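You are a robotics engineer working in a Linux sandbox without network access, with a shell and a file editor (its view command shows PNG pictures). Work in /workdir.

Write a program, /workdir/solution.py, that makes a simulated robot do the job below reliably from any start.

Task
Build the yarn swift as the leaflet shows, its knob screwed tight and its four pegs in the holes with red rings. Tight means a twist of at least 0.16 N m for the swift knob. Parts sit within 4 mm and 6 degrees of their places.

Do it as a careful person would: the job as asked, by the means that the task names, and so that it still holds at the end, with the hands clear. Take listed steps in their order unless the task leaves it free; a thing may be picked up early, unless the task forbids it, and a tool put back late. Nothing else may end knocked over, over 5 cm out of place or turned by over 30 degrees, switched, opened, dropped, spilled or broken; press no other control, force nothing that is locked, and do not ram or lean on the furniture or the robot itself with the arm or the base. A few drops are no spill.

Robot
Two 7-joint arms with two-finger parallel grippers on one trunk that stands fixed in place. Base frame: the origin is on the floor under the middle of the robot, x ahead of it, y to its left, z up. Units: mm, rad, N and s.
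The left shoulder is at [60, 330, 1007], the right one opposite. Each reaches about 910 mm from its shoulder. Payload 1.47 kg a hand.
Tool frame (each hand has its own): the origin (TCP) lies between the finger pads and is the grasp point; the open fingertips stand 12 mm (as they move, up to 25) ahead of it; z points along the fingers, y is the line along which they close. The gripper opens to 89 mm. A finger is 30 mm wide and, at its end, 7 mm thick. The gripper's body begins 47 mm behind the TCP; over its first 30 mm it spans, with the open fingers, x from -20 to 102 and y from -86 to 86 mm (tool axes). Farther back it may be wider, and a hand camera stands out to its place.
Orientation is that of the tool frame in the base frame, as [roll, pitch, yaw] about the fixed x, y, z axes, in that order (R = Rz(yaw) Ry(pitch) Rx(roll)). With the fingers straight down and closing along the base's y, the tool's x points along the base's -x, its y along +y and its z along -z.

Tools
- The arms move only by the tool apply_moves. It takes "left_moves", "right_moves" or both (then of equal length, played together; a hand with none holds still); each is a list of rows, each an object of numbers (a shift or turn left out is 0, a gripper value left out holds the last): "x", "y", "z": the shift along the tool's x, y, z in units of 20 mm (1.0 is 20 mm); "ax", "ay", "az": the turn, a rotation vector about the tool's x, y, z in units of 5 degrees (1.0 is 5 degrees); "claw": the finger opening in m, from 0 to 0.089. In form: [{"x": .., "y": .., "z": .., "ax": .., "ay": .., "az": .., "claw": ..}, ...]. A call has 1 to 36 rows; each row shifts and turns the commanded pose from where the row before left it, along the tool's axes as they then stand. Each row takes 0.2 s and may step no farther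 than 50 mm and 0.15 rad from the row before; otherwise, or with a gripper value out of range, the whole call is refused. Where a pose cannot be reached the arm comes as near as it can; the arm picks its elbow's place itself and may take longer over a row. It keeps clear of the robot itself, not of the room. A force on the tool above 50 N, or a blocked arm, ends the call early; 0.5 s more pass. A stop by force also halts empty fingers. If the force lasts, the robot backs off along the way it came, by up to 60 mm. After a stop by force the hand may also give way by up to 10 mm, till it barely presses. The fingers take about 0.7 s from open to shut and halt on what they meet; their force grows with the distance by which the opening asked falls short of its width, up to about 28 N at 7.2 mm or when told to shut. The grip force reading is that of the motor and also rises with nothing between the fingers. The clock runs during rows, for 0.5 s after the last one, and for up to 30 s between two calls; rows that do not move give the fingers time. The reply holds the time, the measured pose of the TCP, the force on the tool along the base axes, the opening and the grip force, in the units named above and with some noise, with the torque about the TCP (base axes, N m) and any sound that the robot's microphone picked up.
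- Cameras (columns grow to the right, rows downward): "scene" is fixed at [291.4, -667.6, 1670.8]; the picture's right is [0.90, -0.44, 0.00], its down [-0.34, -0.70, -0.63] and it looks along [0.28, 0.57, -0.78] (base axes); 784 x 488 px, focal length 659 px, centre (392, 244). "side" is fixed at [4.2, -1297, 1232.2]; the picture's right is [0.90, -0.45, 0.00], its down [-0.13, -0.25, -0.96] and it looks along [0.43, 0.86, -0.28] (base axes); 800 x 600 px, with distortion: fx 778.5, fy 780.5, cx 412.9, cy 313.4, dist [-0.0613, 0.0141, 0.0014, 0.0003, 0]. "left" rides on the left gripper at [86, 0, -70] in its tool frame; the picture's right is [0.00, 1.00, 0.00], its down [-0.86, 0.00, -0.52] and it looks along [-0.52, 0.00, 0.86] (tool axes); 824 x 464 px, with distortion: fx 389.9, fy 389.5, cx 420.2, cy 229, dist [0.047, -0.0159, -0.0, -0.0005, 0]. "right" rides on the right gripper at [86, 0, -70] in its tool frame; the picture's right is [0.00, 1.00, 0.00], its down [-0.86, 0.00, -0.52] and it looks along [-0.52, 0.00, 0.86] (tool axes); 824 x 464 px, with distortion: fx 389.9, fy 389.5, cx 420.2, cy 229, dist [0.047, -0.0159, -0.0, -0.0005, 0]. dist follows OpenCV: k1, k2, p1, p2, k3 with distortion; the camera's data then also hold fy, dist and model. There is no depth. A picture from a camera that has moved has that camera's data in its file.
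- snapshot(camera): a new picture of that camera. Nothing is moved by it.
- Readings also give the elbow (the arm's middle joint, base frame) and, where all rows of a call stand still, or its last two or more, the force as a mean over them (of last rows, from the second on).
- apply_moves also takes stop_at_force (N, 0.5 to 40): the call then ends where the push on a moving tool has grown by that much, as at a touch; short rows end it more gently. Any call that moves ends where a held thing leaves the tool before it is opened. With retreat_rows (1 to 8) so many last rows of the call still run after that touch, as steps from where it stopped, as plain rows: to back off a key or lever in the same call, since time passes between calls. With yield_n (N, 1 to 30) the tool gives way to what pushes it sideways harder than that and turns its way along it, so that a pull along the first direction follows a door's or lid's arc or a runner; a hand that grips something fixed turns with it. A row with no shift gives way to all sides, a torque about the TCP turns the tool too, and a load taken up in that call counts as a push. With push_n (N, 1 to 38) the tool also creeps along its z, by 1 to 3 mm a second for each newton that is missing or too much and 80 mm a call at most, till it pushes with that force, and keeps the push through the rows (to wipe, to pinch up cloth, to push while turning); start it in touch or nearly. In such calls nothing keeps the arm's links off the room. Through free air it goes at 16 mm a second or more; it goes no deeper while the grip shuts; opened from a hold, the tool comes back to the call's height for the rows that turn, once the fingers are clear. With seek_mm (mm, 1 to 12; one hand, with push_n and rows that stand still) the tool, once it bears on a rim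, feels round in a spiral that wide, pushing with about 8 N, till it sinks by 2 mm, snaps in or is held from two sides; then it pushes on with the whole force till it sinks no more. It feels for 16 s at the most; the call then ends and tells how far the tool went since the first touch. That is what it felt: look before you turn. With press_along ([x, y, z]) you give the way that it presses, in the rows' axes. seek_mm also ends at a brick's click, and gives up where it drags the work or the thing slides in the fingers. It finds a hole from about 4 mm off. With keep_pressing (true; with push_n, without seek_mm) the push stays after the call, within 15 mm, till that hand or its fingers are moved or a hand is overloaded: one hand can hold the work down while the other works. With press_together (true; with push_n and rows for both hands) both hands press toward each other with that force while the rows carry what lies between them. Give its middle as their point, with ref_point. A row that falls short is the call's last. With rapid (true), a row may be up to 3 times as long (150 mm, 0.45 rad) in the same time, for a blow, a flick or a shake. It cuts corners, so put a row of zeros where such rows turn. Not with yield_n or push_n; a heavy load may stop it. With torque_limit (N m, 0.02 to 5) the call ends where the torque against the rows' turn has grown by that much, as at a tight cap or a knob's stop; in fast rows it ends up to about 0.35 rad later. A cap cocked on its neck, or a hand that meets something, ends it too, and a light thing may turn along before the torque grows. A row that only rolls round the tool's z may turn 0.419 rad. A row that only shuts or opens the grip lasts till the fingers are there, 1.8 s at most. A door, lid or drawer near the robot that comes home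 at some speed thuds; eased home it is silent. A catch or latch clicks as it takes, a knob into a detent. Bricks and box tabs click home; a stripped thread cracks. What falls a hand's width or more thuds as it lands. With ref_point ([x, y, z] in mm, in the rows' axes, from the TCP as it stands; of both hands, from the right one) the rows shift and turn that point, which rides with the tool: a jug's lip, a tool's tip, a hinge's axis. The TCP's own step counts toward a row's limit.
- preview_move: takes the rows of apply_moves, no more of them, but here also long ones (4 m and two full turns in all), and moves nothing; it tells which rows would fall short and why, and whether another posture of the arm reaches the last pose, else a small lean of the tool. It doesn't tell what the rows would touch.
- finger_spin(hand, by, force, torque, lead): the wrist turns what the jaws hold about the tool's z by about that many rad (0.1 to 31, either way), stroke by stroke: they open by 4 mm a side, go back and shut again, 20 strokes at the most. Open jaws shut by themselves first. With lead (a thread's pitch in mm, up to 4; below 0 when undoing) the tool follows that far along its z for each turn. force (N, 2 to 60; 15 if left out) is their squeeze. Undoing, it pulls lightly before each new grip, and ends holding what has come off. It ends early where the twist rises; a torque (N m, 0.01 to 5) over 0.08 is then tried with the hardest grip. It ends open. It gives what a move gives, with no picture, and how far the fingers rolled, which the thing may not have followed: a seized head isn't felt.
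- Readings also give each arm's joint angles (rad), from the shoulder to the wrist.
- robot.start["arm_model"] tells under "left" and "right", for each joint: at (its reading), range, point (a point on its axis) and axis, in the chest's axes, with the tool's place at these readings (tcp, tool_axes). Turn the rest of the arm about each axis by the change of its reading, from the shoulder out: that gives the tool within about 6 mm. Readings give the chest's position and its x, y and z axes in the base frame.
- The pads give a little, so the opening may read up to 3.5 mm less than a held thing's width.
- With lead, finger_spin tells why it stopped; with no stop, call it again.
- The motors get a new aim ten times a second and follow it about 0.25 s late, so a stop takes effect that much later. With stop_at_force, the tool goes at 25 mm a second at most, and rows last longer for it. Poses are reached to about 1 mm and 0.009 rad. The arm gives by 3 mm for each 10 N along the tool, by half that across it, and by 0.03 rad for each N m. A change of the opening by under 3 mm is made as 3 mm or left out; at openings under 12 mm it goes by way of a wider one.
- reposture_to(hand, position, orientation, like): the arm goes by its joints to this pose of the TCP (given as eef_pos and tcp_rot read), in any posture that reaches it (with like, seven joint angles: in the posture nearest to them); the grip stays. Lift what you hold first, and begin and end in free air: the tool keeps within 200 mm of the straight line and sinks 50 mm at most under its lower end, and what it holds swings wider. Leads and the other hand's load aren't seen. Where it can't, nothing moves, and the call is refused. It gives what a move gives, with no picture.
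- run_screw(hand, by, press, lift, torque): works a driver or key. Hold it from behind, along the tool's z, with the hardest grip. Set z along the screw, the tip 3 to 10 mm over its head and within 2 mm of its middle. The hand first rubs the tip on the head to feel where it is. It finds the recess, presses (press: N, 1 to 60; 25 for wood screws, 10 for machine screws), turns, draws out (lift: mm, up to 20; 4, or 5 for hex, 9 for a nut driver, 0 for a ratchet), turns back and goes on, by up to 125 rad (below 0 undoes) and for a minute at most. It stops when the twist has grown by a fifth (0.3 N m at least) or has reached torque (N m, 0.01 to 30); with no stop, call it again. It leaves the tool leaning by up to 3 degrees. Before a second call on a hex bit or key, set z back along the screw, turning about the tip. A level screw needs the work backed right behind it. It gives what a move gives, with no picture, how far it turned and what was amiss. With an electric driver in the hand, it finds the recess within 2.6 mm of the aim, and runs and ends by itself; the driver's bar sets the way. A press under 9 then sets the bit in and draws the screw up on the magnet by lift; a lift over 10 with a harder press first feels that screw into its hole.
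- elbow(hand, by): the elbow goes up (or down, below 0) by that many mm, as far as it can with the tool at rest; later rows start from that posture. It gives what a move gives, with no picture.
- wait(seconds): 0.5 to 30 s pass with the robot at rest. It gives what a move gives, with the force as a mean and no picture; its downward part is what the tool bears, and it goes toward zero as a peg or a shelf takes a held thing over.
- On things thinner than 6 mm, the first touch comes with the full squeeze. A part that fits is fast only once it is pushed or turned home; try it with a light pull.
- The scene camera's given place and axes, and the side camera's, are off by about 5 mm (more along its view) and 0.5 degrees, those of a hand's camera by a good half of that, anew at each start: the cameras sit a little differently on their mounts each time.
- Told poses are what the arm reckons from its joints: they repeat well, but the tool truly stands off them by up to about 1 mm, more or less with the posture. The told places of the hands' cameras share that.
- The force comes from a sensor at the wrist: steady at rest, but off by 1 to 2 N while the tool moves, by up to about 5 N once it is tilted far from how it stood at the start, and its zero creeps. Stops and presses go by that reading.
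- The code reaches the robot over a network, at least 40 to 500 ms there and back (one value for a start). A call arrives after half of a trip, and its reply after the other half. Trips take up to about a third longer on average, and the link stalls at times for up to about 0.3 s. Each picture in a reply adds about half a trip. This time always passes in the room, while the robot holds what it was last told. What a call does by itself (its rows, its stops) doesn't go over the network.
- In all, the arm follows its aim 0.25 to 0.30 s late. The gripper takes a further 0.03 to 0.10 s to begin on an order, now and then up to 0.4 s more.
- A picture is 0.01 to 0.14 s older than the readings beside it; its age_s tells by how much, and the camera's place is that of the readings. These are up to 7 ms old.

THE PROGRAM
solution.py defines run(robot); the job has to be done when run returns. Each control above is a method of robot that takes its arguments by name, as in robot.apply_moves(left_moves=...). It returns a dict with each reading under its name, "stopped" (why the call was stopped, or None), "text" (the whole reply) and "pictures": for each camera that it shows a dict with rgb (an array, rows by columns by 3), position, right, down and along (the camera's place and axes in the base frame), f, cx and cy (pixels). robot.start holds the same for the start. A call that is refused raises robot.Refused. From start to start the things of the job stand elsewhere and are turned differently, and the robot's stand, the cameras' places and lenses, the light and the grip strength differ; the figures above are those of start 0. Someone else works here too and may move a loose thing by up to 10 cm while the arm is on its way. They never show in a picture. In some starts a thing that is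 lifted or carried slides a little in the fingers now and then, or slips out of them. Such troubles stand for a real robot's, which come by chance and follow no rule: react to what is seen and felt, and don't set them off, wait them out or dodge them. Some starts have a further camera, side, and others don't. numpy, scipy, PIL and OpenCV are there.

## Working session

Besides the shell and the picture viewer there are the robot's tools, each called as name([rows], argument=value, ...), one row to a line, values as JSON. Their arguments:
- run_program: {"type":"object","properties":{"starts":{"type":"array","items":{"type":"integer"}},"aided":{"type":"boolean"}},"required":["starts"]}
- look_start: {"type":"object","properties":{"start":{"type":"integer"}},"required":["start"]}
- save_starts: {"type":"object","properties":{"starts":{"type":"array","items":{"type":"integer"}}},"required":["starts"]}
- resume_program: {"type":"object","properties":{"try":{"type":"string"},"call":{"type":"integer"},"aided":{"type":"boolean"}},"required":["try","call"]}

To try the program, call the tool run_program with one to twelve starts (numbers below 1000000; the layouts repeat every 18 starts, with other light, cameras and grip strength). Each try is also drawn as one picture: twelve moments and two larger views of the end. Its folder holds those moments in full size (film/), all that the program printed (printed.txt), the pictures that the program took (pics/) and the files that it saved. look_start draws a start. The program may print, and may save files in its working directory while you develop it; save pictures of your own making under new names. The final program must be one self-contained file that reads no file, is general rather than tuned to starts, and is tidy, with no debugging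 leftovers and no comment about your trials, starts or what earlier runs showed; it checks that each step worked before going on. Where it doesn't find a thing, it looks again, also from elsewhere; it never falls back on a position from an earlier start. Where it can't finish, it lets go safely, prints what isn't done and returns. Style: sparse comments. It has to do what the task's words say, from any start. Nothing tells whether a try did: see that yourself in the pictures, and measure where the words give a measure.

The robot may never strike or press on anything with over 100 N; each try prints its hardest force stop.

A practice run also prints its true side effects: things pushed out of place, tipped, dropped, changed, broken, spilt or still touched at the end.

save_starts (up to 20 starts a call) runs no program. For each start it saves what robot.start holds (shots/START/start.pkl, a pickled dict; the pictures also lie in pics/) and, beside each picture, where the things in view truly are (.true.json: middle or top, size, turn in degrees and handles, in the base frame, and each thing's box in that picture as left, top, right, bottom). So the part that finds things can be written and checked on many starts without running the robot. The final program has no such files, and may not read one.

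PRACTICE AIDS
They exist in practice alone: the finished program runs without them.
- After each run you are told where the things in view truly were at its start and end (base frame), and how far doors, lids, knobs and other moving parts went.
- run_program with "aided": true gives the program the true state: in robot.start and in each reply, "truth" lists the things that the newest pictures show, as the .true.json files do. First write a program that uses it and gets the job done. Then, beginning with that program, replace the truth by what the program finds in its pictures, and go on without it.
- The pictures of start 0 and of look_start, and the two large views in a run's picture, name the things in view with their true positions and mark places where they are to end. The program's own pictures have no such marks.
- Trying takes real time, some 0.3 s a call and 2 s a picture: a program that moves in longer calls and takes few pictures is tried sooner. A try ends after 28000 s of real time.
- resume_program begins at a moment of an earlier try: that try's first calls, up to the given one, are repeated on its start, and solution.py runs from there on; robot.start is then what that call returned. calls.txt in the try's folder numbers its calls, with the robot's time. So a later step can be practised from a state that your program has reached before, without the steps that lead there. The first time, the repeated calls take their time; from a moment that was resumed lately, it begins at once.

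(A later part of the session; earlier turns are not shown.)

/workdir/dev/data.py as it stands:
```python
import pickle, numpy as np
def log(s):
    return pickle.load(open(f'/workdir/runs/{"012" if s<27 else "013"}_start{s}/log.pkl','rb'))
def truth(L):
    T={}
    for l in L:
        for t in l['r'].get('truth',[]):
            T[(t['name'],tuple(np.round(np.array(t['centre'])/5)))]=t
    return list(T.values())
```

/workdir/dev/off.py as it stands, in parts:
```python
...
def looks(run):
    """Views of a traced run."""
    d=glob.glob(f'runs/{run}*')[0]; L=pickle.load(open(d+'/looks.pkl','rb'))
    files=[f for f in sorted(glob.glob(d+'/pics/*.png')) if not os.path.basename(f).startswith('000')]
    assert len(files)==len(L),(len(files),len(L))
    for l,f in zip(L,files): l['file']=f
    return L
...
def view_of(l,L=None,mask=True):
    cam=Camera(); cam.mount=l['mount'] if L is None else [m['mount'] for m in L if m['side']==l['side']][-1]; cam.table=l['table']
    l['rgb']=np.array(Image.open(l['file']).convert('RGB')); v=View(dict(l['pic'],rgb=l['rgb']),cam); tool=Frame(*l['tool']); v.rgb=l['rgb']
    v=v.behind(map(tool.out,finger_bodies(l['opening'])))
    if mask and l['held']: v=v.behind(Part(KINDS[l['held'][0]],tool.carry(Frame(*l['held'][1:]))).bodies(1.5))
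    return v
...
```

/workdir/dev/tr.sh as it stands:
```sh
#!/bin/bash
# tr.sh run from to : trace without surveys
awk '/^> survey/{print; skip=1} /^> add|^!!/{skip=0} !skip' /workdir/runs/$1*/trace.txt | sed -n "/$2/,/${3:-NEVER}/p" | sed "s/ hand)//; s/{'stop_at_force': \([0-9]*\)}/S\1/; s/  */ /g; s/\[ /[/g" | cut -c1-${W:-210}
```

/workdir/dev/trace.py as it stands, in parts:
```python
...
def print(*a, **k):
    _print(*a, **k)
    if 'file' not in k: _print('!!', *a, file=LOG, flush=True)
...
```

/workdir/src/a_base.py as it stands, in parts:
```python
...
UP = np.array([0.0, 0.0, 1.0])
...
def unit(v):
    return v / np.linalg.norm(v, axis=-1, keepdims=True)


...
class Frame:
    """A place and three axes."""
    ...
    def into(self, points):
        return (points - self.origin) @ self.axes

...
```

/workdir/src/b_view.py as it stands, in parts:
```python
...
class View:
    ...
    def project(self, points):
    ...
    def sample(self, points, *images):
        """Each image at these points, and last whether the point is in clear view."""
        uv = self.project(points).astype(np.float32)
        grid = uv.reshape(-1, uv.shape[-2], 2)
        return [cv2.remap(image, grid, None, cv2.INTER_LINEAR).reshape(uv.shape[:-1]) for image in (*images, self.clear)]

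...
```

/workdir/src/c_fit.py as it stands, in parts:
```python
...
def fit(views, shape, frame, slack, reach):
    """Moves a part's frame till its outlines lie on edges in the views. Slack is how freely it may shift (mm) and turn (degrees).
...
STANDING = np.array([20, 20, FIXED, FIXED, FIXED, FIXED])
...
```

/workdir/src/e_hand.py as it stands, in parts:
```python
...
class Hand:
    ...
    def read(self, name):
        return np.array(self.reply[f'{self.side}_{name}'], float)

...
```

resume_program(try="024_start41", call=138, aided=true)

```text
start 41: the program ran to its end; ended at 334 s after 65 calls; force stops 0; side effects: swift upper is still touched; picture: runs/026_start41/film.png
truly, at the start (base frame, mm): swift base middle [591.0, -53.0, 758.0], turned 142.0 degrees; bearing ring middle [428.0, 73.0, 728.0], turned -85.0 degrees; lower swift arm middle [568.0, 186.0, 730.0], turned 175.0 degrees; upper swift arm middle [615.0, -317.0, 730.0], turned 5.0 degrees; swift peg middle [551.0, 97.0, 783.0], turned -76.0 degrees; swift peg middle [613.0, 112.0, 783.0], turned -76.0 degrees; swift peg middle [480.0, -203.0, 783.0], turned -107.0 degrees; swift peg middle [541.0, -222.0, 783.0], turned -107.0 degrees; swift knob middle [368.0, -19.0, 729.0], turned 114.0 degrees; peg block middle [582.0, 104.0, 732.0], turned -76.0 degrees; braiding stand leg middle [630.0, -471.0, 821.0], turned -90.0 degrees; peg block middle [511.0, -213.0, 732.0], turned -107.0 degrees; braiding stand leg middle [690.0, -471.0, 821.0], turned -90.0 degrees; braiding stand leg middle [630.0, -539.0, 821.0], turned -90.0 degrees; braiding stand leg middle [690.0, -539.0, 821.0], turned -90.0 degrees; braiding stand top middle [480.0, -505.0, 743.0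], turned -90.0 degrees
truly, at the end (base frame, mm): swift base middle [590.0, -54.0, 758.0], turned 142.0 degrees; bearing ring middle [590.0, -54.0, 758.0], turned -81.0 degrees; lower swift arm middle [590.0, -54.0, 776.0], turned 128.0 degrees; upper swift arm middle [591.0, -57.0, 792.0], turned 35.0 degrees; swift peg middle [551.0, 97.0, 783.0], turned -76.0 degrees; swift peg middle [613.0, 112.0, 783.0], turned -76.0 degrees; swift peg middle [480.0, -203.0, 783.0], turned -107.0 degrees; swift peg middle [541.0, -222.0, 783.0], turned -107.0 degrees; swift knob middle [368.0, -19.0, 729.0], turned 114.0 degrees; peg block middle [511.0, -213.0, 732.0], turned -107.0 degrees; peg block middle [582.0, 104.0, 732.0], turned -76.0 degrees; leaflet middle [866.0, -22.0, 853.0], turned -92.0 degrees; braiding stand leg middle [630.0, -471.0, 821.0], turned -90.0 degrees; braiding stand leg middle [690.0, -471.0, 821.0], turned -90.0 degrees; braiding stand top middle [480.0, -505.0, 743.0], turned -90.0 degrees; rest block middle [480.0, -505.0, 727.0], turned -90.0 degrees
.5] F[2.38 1.41 0.16] -> [ 0.2 -0.4  5.9] F[-0.97  0.53  4.32]
  0 -1 [ 0.2 -0.5  6.4] F[2.26 2.69 0.16] -> [ 0.4 -0.6  5.2] F[-1.8   0.24  4.3 ]
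  1 -1 [ 0.5 -1.   6.1] F[ 1.77  2.43 -0.58] -> [ 1.  -1.1  2.9] F[0.84 1.48 0.57]
  2 -1 [ 2.1 -1.5  5.2] F[-0.82  1.14 -1.32] -> [ 2.5 -1.5  3.7] F[0.18 0.75 0.03] [([591.0, -53.0, 758.0], 0, 142.0), ([592.0, -53.0, 776.0], 0, 124.0), ([591.0, -56.0, 792.0], 9, 35.0)]

  -2 0 [-0.7 -0.3  6.8] F[1.54 0.09 0.32] -> [-0.8  0.2  5.2] F[2.69 0.89 2.74]
  -1 0 [-1.1  0.1  5.7] F[2.26 0.71 0.39] -> [-0.9  0.1  5.2] F[-1.   -0.08  3.57]
  0 0 [-0.3 -0.8  6.2] F[ 0.59  2.19 -0.88] -> [ 0.6 -1.   5.5] F[-0.94  0.06  3.22]
  1 0 [ 1. -1.  6.] F[-0.44 -0.02 -0.66] -> [ 1.4 -0.9  4. ] F[-0.87 -0.01  0.48]
  2 0 [ 1.8 -0.7  6. ] F[-0.52 -0.06 -0.6 ] -> [ 2.  -0.4  3.8] F[-1.01  0.04  0.93] [([591.0, -53.0, 758.0], 0, 142.0), ([591.0, -53.0, 776.0], 0, 126.0), ([591.0, -55.0, 792.0], 9, 35.0)]

  -2 1 [-1.   0.2  6.2] F[ 0.36 -0.62 -0.18] -> [-0.9  0.4  4.6] F[ 2.12 -0.56  0.96]
  -1 1 [-0.7  0.3  5.3] F[ 1.32  0.02 -1.57] -> [-0.6  0.6  3.6] F[0.25 0.54 0.46]
  0 1 [0.  0.6 6.2] F[-0.32 -0.06 -0.82] -> [0.2 0.8 3.7] F[-0.89 -0.3   1.18]
  1 1 [ 1.2 -0.2  6.1] F[-0.53 -0.1  -0.69] -> [ 1.1 -0.1  2.7] F[-0.47 -0.21 -0.77]
  2 1 [1.9 0.5 5.9] F[-0.34  0.08 -0.73] -> [1.9 0.4 2.6] F[-0.35  0.17 -0.97] [([591.0, -53.0, 758.0], 0, 142.0), ([591.0, -53.0, 776.0], 0, 126.0), ([591.0, -54.0, 791.0], 9, 35.0)]

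  -2 2 [-0.9  0.8  6.2] F[ 1.78 -0.4  -1.66] -> [-0.6  1.5  4.3] F[ 2.13 -0.19  1.02]
  -1 2 [-0.6  1.   5.2] F[ 1.35  0.15 -1.51] -> [-0.5  1.2  3.8] F[-0.34  0.22  0.39]
  0 2 [0.  1.1 5.7] F[-0.62 -0.04 -0.88] -> [0.1 1.3 3.7] F[-0.79 -0.19  0.37]
  1 2 [0.6 1.5 5.6] F[-0.73 -0.09 -1.05] -> [0.8 1.4 4. ] F[-0.35  0.18  0.1 ]
  2 2 [2.2 0.8 6. ] F[-0.72  0.34 -0.78] -> [2.1 0.8 3.1] F[-0.44  0.02 -0.87] [([591.0, -53.0, 758.0], 0, 142.0), ([591.0, -54.0, 776.0], 0, 122.0), ([591.0, -53.0, 791.0], 9, 35.0)]

  -2 -2 [-0.3 -1.2  6.3] F[ 2.44  2.63 -1.48] -> [-0.3 -1.3  5.4] F[1.47 2.05 1.94]
  -1 -2 [-0.4 -1.6  6.2] F[ 1.25  2.13 -0.52] -> [ 0. -2.  4.] F[0.96 2.38 1.  ]
  0 -2 [-0.4 -2.2  5. ] F[ 1.15  2.74 -1.51] -> [ 0.1 -2.2  4. ] F[-0.57  2.21  0.55]
  1 -2 [-0.1 -2.4  4.4] F[-0.45  2.74 -1.78] -> [ 1.2 -2.5  3.9] F[-1.55  1.58  0.97]
  2 -2 [ 1.9 -2.8  5.3] F[-1.03  1.67 -2.01] -> [ 2.1 -2.7  4.2] F[-1.65  0.3   1.49] [([590.0, -54.0, 758.0], 0, 142.0), ([590.0, -54.0, 776.0], 0, 128.0), ([591.0, -57.0, 792.0], 9, 35.0)]
```

```bash
cd /workdir; head -14 runs/026_start41/printed.txt | cut -c1-250; ls runs/026_start41/pics | head; python3 - <<'E'
from PIL import Image; import glob,numpy as np
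f=sorted(glob.glob('/workdir/runs/026_start41/pics/*right.png'))
print(f[-7:])
Image.fromarray(np.hstack([np.array(Image.open(x).convert('RGB'))[:,162:662] for x in (f[-6],f[-3])])).resize((1500,696)).save('/workdir/v/a.png')
E
```

```text
down tcp [560.3 -74.  813.2] d [ 0.1 -0.4  0. ] rot [ 0.41 -0.55  0.  ] F [-0.6 -0.2  0.9] op 27.9 stopped in row 4 (right hand): the force on the tool changed by as much as was asked; the commanded pose now lies on the row's line, as far along as t
[([591.0, -53.0, 758.0], 0, 142.0), ([591.0, -53.0, 776.0], 0, 121.0), ([590.0, -53.0, 796.0], 2, 35.0)]
806 tcp [560.6 -73.7 809.1] d [ 0.4 -0.1  3.1] rot [ 0.41 -0.55  0.  ] F [-1.6 -0.8  4.7] op 27.9 
[-1.67 -1.06  4.98]
805 tcp [560.6 -73.8 807.8] d [ 0.4 -0.2  2.8] rot [ 0.41 -0.55  0.  ] F [-1.4 -1.1  4.7] op 27.9 
[-1.63 -0.88  4.96]
804 tcp [560.5 -73.9 807. ] d [ 0.3 -0.3  3. ] rot [ 0.41 -0.55  0.  ] F [-1.5 -0.6  4.4] op 27.9 
[-1.66 -0.83  4.71]
803 tcp [560.5 -73.9 806.2] d [ 0.3 -0.3  3.2] rot [ 0.41 -0.55  0.  ] F [-1.7 -0.8  4.8] op 27.9 
[-1.77 -0.83  4.92]

  -2 -1 [-0.2 -0.4  6.4] F[ 3.75  2.56 -0.67] -> [-0.1 -0.2  6. ] F[1.5  1.08 3.25]
  -1 -1 [-0.1 -0.2  6.5] F[2.38 1.41 0.16] -> [ 0.2 -0.4  5.9] F[-0.97  0.53  4.32]
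  0 -1 [ 0.2 -0.5  6.4] F[2.26 2.69 0.16] -> [ 0.4 -0.6  5.2] F[-1.8   0.24  4.3 ]
176_right.json
176_right.png
192_right.json
192_right.png
204_right.json
204_right.png
216_right.json
216_right.png
228_right.json
228_right.png
['/workdir/runs/026_start41/pics/176_right.png', '/workdir/runs/026_start41/pics/192_right.png', '/workdir/runs/026_start41/pics/204_right.png', '/workdir/runs/026_start41/pics/216_right.png', '/workdir/runs/026_start41/pics/228_right.png', '/workdir/runs/026_start41/pics/240_right.png']
```

View /workdir/v/a.png

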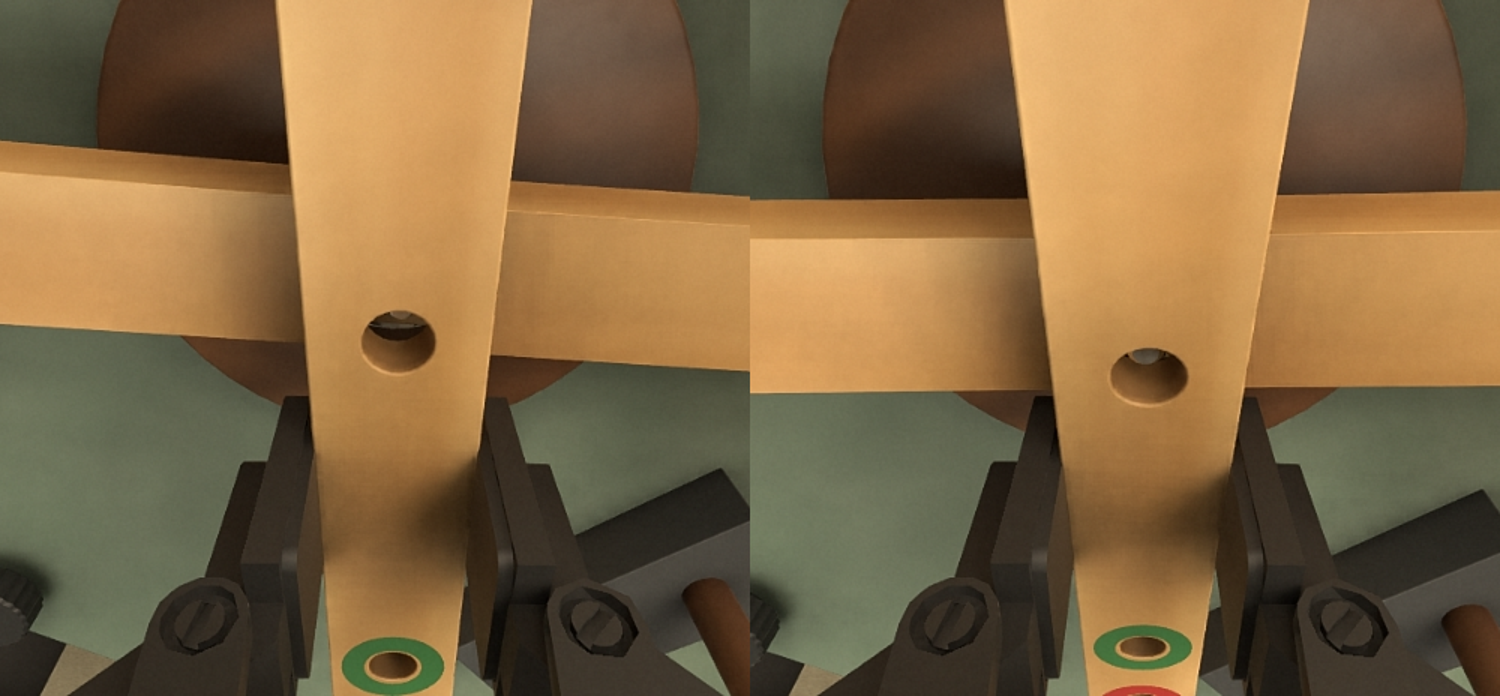

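```bash
cd /workdir; for r in 023_start36 024_start37 024_start38 024_start39; do echo == $r; W=170 dev/tr.sh $r 'add lower' 'add knob' | sed -n '/> present/,/let_go/p' | grep -v -e '^ fit base' | sed 's/row [0-9]* (//; s/op 2[78].[0-9]//' | cut -c1-110; done
```

```text
== 023_start36
> present left (after call 98)
 #99 191s l [641.8 -7.8 852. ] F [-0.1 0.1 -0.5]  
 pic 24 call 101 held lower swift arm off(tool) [0.4 0.1 1. ] tilt 0
 #102 194s l [640.9 -8.4 831.9] F [-0.4 0.4 -0.8]  
 #103 197s l [641.8 -9.1 815.6] F [0.3 0.4 0.7]  S4 left: FORCE 
 #104 198s l [641.7 -8.9 815.5] F [-0.3 0.5 1.7]  S4 left: FORCE 
 #105 213s l [639.5 -8.5 800.2] F [-0.1 0.9 4.8]  {'push_n': 6, 'seek_mm': 3} left: it sank and bears again, o
 #106 214s l [639.5 -8.5 799.9] F [0.4 0.1 1.2]  S4 left: FORCE 
 #107 215s l [639.5 -8.5 799.7] F [-0.2 0.1 1.6]  S4 left: FORCE 
 #108 217s l [639.6 -8.1 799.1] F [-3.9 2.4 6.5]  {'push_n': 10} 
 #109 218s l [639.6 -8.4 798. ] F [0.6 -1.1 0.7]  S4 left: FORCE 
 #110 219s l [639.6 -8.5 798.1] F [0.5 -0.4 1.2]  S4 left: FORCE 
 #111 220s l [639.6 -8.3 797.7] F [-3.4 2. 6.4]  {'push_n': 10} 
 #112 222s l [639.7 -8.4 797.7] F [1.1 -0.8 1.2]  S4 left: FORCE 
 #113 223s l [639.8 -8.4 797.8] F [0.7 -0.7 1.3]  S4 left: FORCE 
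 #114 224s l [639.5 -8.5 797.5] F [-3.6 1.9 6.7]  {'push_n': 10} 
!! Trouble: the lower arm does not go down the spindle.
> survey (after call 114)
> add lower arm (after call 135)
> present left (after call 135)
 #136 270s l [640.4 -7.3 847.8] F [0.1 0.1 -0.7]  
 pic 31 call 138 held lower swift arm off(tool) [0.1 -0.3 -4.1] tilt 4
 #139 272s l [639.1 -7.4 826.9] F [-0.2 0.3 -1. ]  
 #140 273s l [639. -7.5 833.3] F [-0.5 0.5 -0.8]  
 #141 277s l [639.5 -7.1 811.1] F [-0.9 1.3 0.6]  S4 left: FORCE 
 #142 278s l [639.5 -6.9 810.9] F [-1.1 1.3 0.9]  S4 left: FORCE 
 #143 279s l [639. -6.7 803.6] F [-1. 2.1 1.9]  {'push_n': 10} 
 #144 280s l [639.1 -7. 801.1] F [1.7 0.5 -2.1]  S4 left: FORCE 
 #145 282s l [639.1 -6.9 796.6] F [1.8 0.5 -2.3]  S4 left: FORCE 
 #146 283s l [639. -7. 795.] F [2. 0.5 -2.5]  S4 left: FORCE 
 #147 285s l [638.8 -7. 793.7] F [0.5 2.1 0.4]  S4 
> let_go left lower arm (after call 147)
> present right (after call 160)
 #161 315s r [620.4 -82.2 854.3] F [-0.1 0.2 -1. ]  
 pic 34 call 163 held upper swift arm off(tool) [-0. 0. 0.8] tilt 0
 fit bar_shape 1 [668.4 -40.8 766.9] 132.3 moved [-0.5 -1.6 -0. ] lean 0.0 87/87
 #164 317s r [622.6 -80.8 834.3] F [0.2 -0. -1.3]  
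 #165 319s r [624. -82.3 832.9] F [-0.1 -0.1 -0.8]  
 #166 320s r [624.6 -81.5 832.2] F [-0.1 -0.1 -0.9]  
 #167 325s r [624.3 -81.2 794.5] F [-0.5 -0.3 0.2]  S4 right: FORCE 
 #168 326s r [624.1 -81.3 794.3] F [-0.1 -0.4 0.5]  S4 right: FORCE 
> let_go right upper arm (after call 168)
== 024_start37
> present left (after call 75)
 #76 140s l [541.9 -129.6 851.1] F [0.2 0.3 -1.3]  
 pic 17 call 78 held lower swift arm off(tool) [0.2 0.1 0.7] tilt 0
 #79 142s l [541.2 -129.5 832.2] F [0.2 -0.3 -1.3]  
 #80 143s l [542.2 -129.1 831.8] F [0.2 -0.1 -0.8]  
 #81 146s l [542.4 -129.1 814.9] F [0.2 0.2 0.5]  S4 left: FORCE 
 #82 147s l [542.4 -129. 814.8] F [0.7 0.1 0.6]  S4 left: FORCE 
 #83 153s l [542.9 -128.5 794.4] F [0.6 1.1 3.2]  {'push_n': 6, 'seek_mm': 3} left: it sank and bears again, o
 #84 154s l [543.1 -128.6 794.4] F [0.4 -0.1 1. ]  S4 left: FORCE 
 #85 156s l [543.1 -128.6 794.4] F [0.3 -0.2 1. ]  S4 left: FORCE 
> let_go left lower arm (after call 85)
> present right (after call 98)
 #99 186s r [518.3 -157.6 852.2] F [-0.1 -0.3 -1.2]  
 pic 20 call 101 held upper swift arm off(tool) [0.7 0.3 1.1] tilt 0
 fit bar_shape 1 [542.5 -128.6 766.8] 140.0 moved [0.7 -1.1 -0. ] lean 0.0 111/111
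 #102 188s r [518. -155.6 831.5] F [0.3 -0.2 -1.4]  
 #103 190s r [520.2 -155.7 832.2] F [0.1 -0.3 -1.1]  
 #104 193s r [520.1 -155.5 804.4] F [0. -0.2 0. ]  S4 right: FORCE 
 #105 194s r [520.1 -155.6 804.4] F [-0.2 -0.3 0.4]  S4 right: FORCE 
 #106 200s r [520.8 -157.1 794. ] F [-1.8 -0.3 3.5]  {'push_n': 6, 'seek_mm': 3} right: it sank and bears agai
 #107 202s r [520.9 -157. 794. ] F [-0.1 -0.2 0.3]  S4 right: FORCE 
 #108 203s r [520.9 -157. 794. ] F [0. 0. 0.4]  S4 right: FORCE 
> let_go right upper arm (after call 108)
== 024_start38
> present left (after call 69)
 #70 148s l [632. -35.2 854.9] F [-0.6 0. -1.4]  
 pic 17 call 72 held lower swift arm off(tool) [1. 0.4 0.2] tilt 0
 #73 152s l [632.1 -35.3 833.9] F [-0.7 -0.1 -1.5]  
 #74 155s l [632. -35.4 808.2] F [1. -0.7 -1.8]  S4 left: FORCE 
 #75 158s l [631.9 -35.4 797.4] F [2.1 -1.1 -1.9]  S4 left: FORCE 
 #76 159s l [632.1 -35.5 795. ] F [0.2 -0.1 0.5]  S4 left: FORCE 
 #77 161s l [632.2 -35.7 795. ] F [-0.4 0. 0.4]  S4 left: FORCE 
> let_go left lower arm (after call 77)
> present right (after call 90)
 #91 195s r [601.5 -56.5 856.3] F [-0.2 0.1 -1.3]  
 pic 20 call 93 held upper swift arm off(tool) [-0.9 -0.4 0.7] tilt 0
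 fit bar_shape 1 [633.4 -35.7 766.8] 124.8 moved [-1.2 -1.5 -0. ] lean 0.0 114/114
 #94 199s r [603. -57. 835.1] F [0.1 0. -1.5]  
 #95 201s r [603.9 -57. 833.1] F [-0. 0.1 -1.4]  
 #96 206s r [604.1 -56.4 795.1] F [0. 0.1 0.1]  S4 right: FORCE 
 #97 207s r [604.4 -56.3 795.1] F [-0.4 -0.3 0.5]  S4 right: FORCE 
> let_go right upper arm (after call 97)
== 024_start39
> present left (after call 71)
 #72 137s l [557.3 -42.7 853.2] F [0.5 -0.7 -0.5]  
 pic 17 call 74 held lower swift arm off(tool) [0.4 0.6 0.1] tilt 0
 #75 139s l [556.7 -41.2 831. ] F [0.2 -0.3 -1.6]  
 #76 140s l [555.8 -42.7 831.4] F [0.2 -0.2 -1.3]  
 #77 142s l [555.6 -41.5 831.5] F [0.1 -0.3 -1.5]  
 #78 144s l [556. -41.7 814.5] F [-0.2 -0.2 -0.2]  S4 left: FORCE 
 #79 146s l [556. -41.7 814.5] F [0.1 -0.2 -0.2]  S4 left: FORCE 
 #80 153s l [556. -43.8 793.3] F [-0.7 0.8 3.2]  {'push_n': 6, 'seek_mm': 3} left: it sank and bears again, or
 #81 155s l [556. -43.9 793.3] F [0.3 0. -0.1]  S4 left: FORCE 
 #82 156s l [556. -43.9 793.3] F [0.3 -0.1 -0.1]  S4 left: FORCE 
> let_go left lower arm (after call 82)
> present right (after call 95)
 #96 185s r [525.9 -56.6 852.4] F [0. 0.5 -1.4]  
 pic 20 call 98 held upper swift arm off(tool) [0.9 0.7 0.2] tilt 0
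 fit bar_shape 1 [555.4 -43.4 766.5] 115.1 moved [-0.5 1.6 0. ] lean 0.0 123/123
 #99 188s r [524.3 -58. 832.7] F [-0.1 0.5 -1.3]  
 #100 189s r [524.3 -58. 832.8] F [-0.2 0.5 -1.2]  
 #101 190s r [522.9 -57.4 833.2] F [-0.3 0.4 -1.3]  
 #102 193s r [523.2 -57.6 814.6] F [-0.1 -0.1 0. ]  S4 right: FORCE 
 #103 194s r [523. -57.7 814.5] F [-0.4 -0.3 0.4]  S4 right: FORCE 
 #104 199s r [524.2 -61.1 805. ] F [-1.5 -0.5 3.5]  {'push_n': 6, 'seek_mm': 3} right: it sank and bears again
 #105 200s r [524.2 -61.1 804.9] F [-0.3 0.4 0.7]  S4 right: FORCE 
 #106 202s r [524.1 -61.2 804.8] F [-0.2 0.7 0.4]  S4 right: FORCE 
 #107 212s r [522.8 -59.2 792.8] F [-0.6 0.2 4. ]  {'push_n': 6, 'seek_mm': 3} right: it sank and bears again,
 #108 213s r [522.8 -59.2 792.8] F [-2.1 -0.9 4.4]  S4 right: FORCE 
 #109 214s r [522.8 -59.2 792.8] F [-2. -0.8 4.2]  S4 right: FORCE 
> let_go right upper arm (after call 109)
```

```bash
cd /workdir; python3 - <<'E'
exec(open('dev/off.py').read())
L=looks('024_start41')
ims=[np.array(Image.open(L[i]['file']).convert('RGB')) for i in (39,40,46,36)]
Image.fromarray(np.vstack([np.hstack(ims[:2]),np.hstack(ims[2:])])).save('v/a.png')
print([(i,l['held'] and l['held'][1], np.degrees(np.arcsin(l['tool'][1][2,0])).round()) for i,l in enumerate(L) if i>35])
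E
```

```text
[(36, array([ 0.06,  0.  , 27.52]), np.float64(-0.0)), (37, None, np.float64(0.0)), (38, None, np.float64(0.0)), (39, array([ 0.36,  0.  , 76.22]), np.float64(0.0)), (40, None, np.float64(0.0)), (41, None, np.float64(0.0)), (42, array([-0.89, -0.  , 75.52]), np.float64(0.0)), (43, None, np.float64(0.0)), (44, None, np.float64(-0.0)), (45, array([-0.53,  0.  , 74.82]), np.float64(0.0)), (46, None, np.float64(0.0)), (47, None, np.float64(10.0)), (48, array([-14.55,   0.  ,  74.52]), np.float64(11.0)), (49, None, np.float64(10.0))]
```

View /workdir/v/a.png

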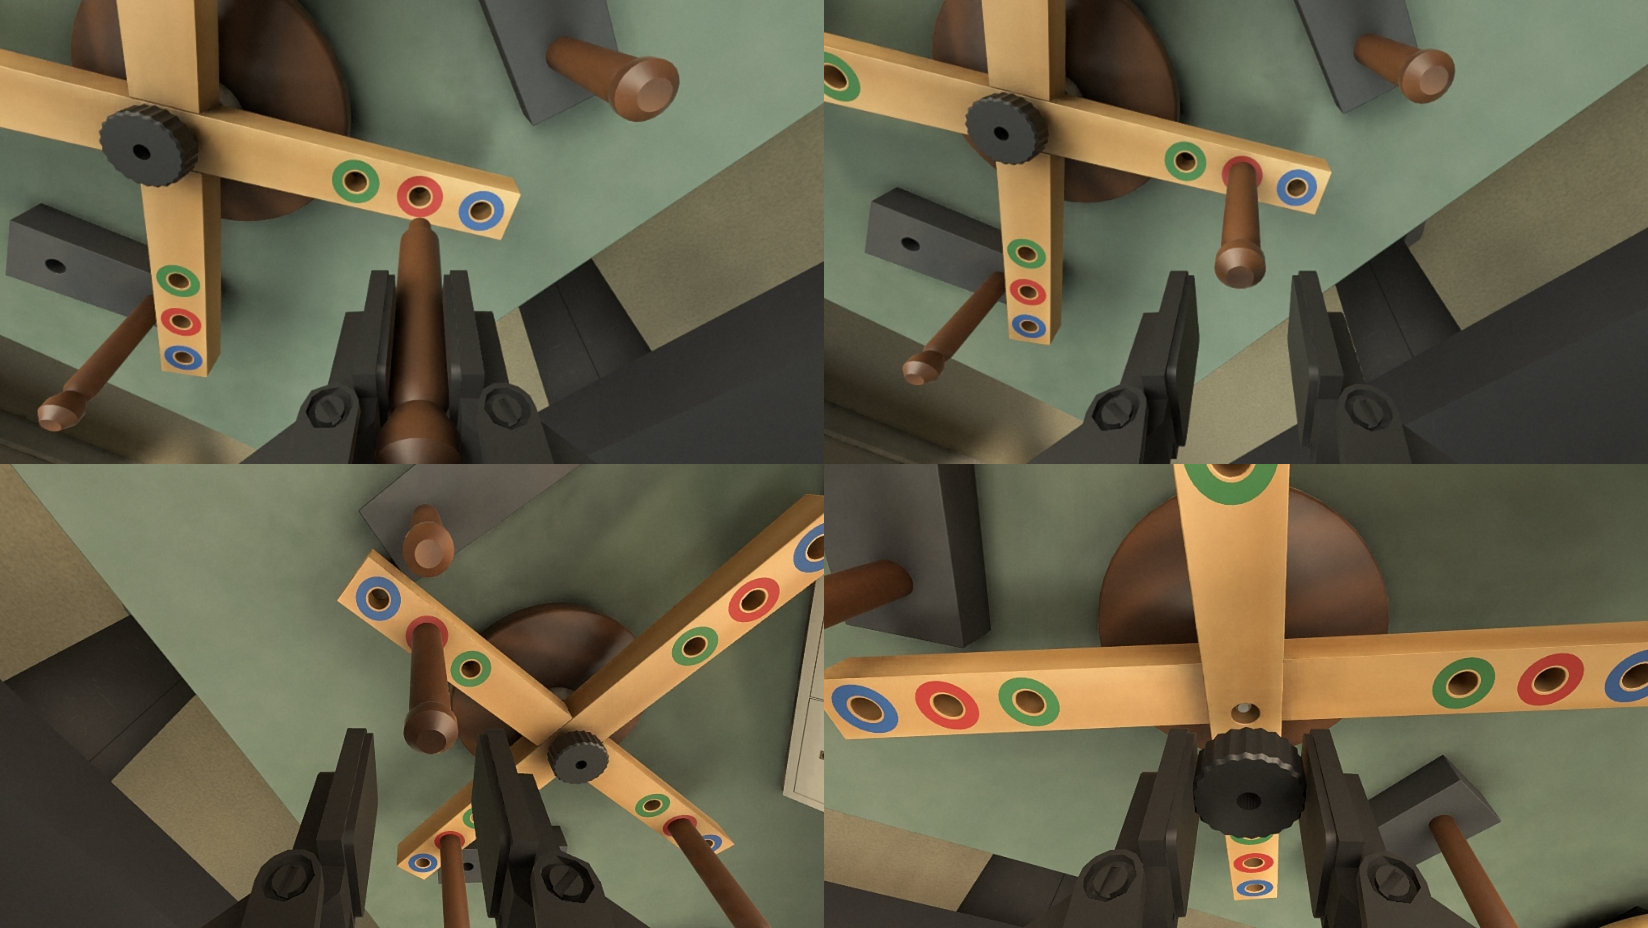

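```bash
cd /workdir; cat > dev/m4.py <<'E'
exec(open('dev/off.py').read())
# unwrap pegs seen from the side: image sampled on the plane through the axis facing the eye
out=[]
for run in ('024_start41','024_start38','024_start37'):
    L=looks(run)
    cand=[]
    for i,l in enumerate(L):
        if i<12: continue
        v=view_of(l,mask=False)
        for t in l['truth']:
            if t['name']=='swift peg' and t['tilt']<2:
                f=Frame(np.array(t['centre'])-UP*53)
                uv=v.project(f.out([[0,0,0],[0,0,106]])); e=f.into(v.place)
                if (uv>15).all() and (uv<[809,449]).all() and v.sample(f.out([[0,0,20],[0,0,60],[0,0,100]]))[0].min()>.9: cand.append((np.linalg.norm(uv[0]-uv[1]),i,f,v))
    cand.sort(key=lambda c:-c[0])
    for n,i,f,v in cand[:3]:
        f,_,_=fit([v],peg_shape,f,STANDING,3)
        e=f.into(v.place); side=np.cross(UP,unit(e*[1,1,0]))
        Y,Z=np.meshgrid(np.arange(-14,14,1/6),np.arange(125,-15,-1/6))
        uv=v.project(f.out(Y[...,None]*side+Z[...,None]*UP)).astype(np.float32)
        im=cv2.remap(v.rgb,uv,None,cv2.INTER_CUBIC); im=(255*(im/255.)**.7).astype(np.uint8)
        for z in range(0,111,10): cv2.line(im,(0,(125-z)*6),(8,(125-z)*6),(255,255,0)); cv2.putText(im,str(z),(8,(125-z)*6+4),0,.35,(255,255,0))
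        for y in (-8,8): im[::6,(14+y)*6]=(0,255,255)
        cv2.putText(im,'%.0f'%np.degrees(np.arctan2(e[2]-53,np.hypot(*e[:2]))),(100,20),0,.5,(255,255,255))
        out.append(im)
Image.fromarray(np.hstack(out)).save('v/a.png')
E
python3 dev/m4.py
```

```text
(no output)
```

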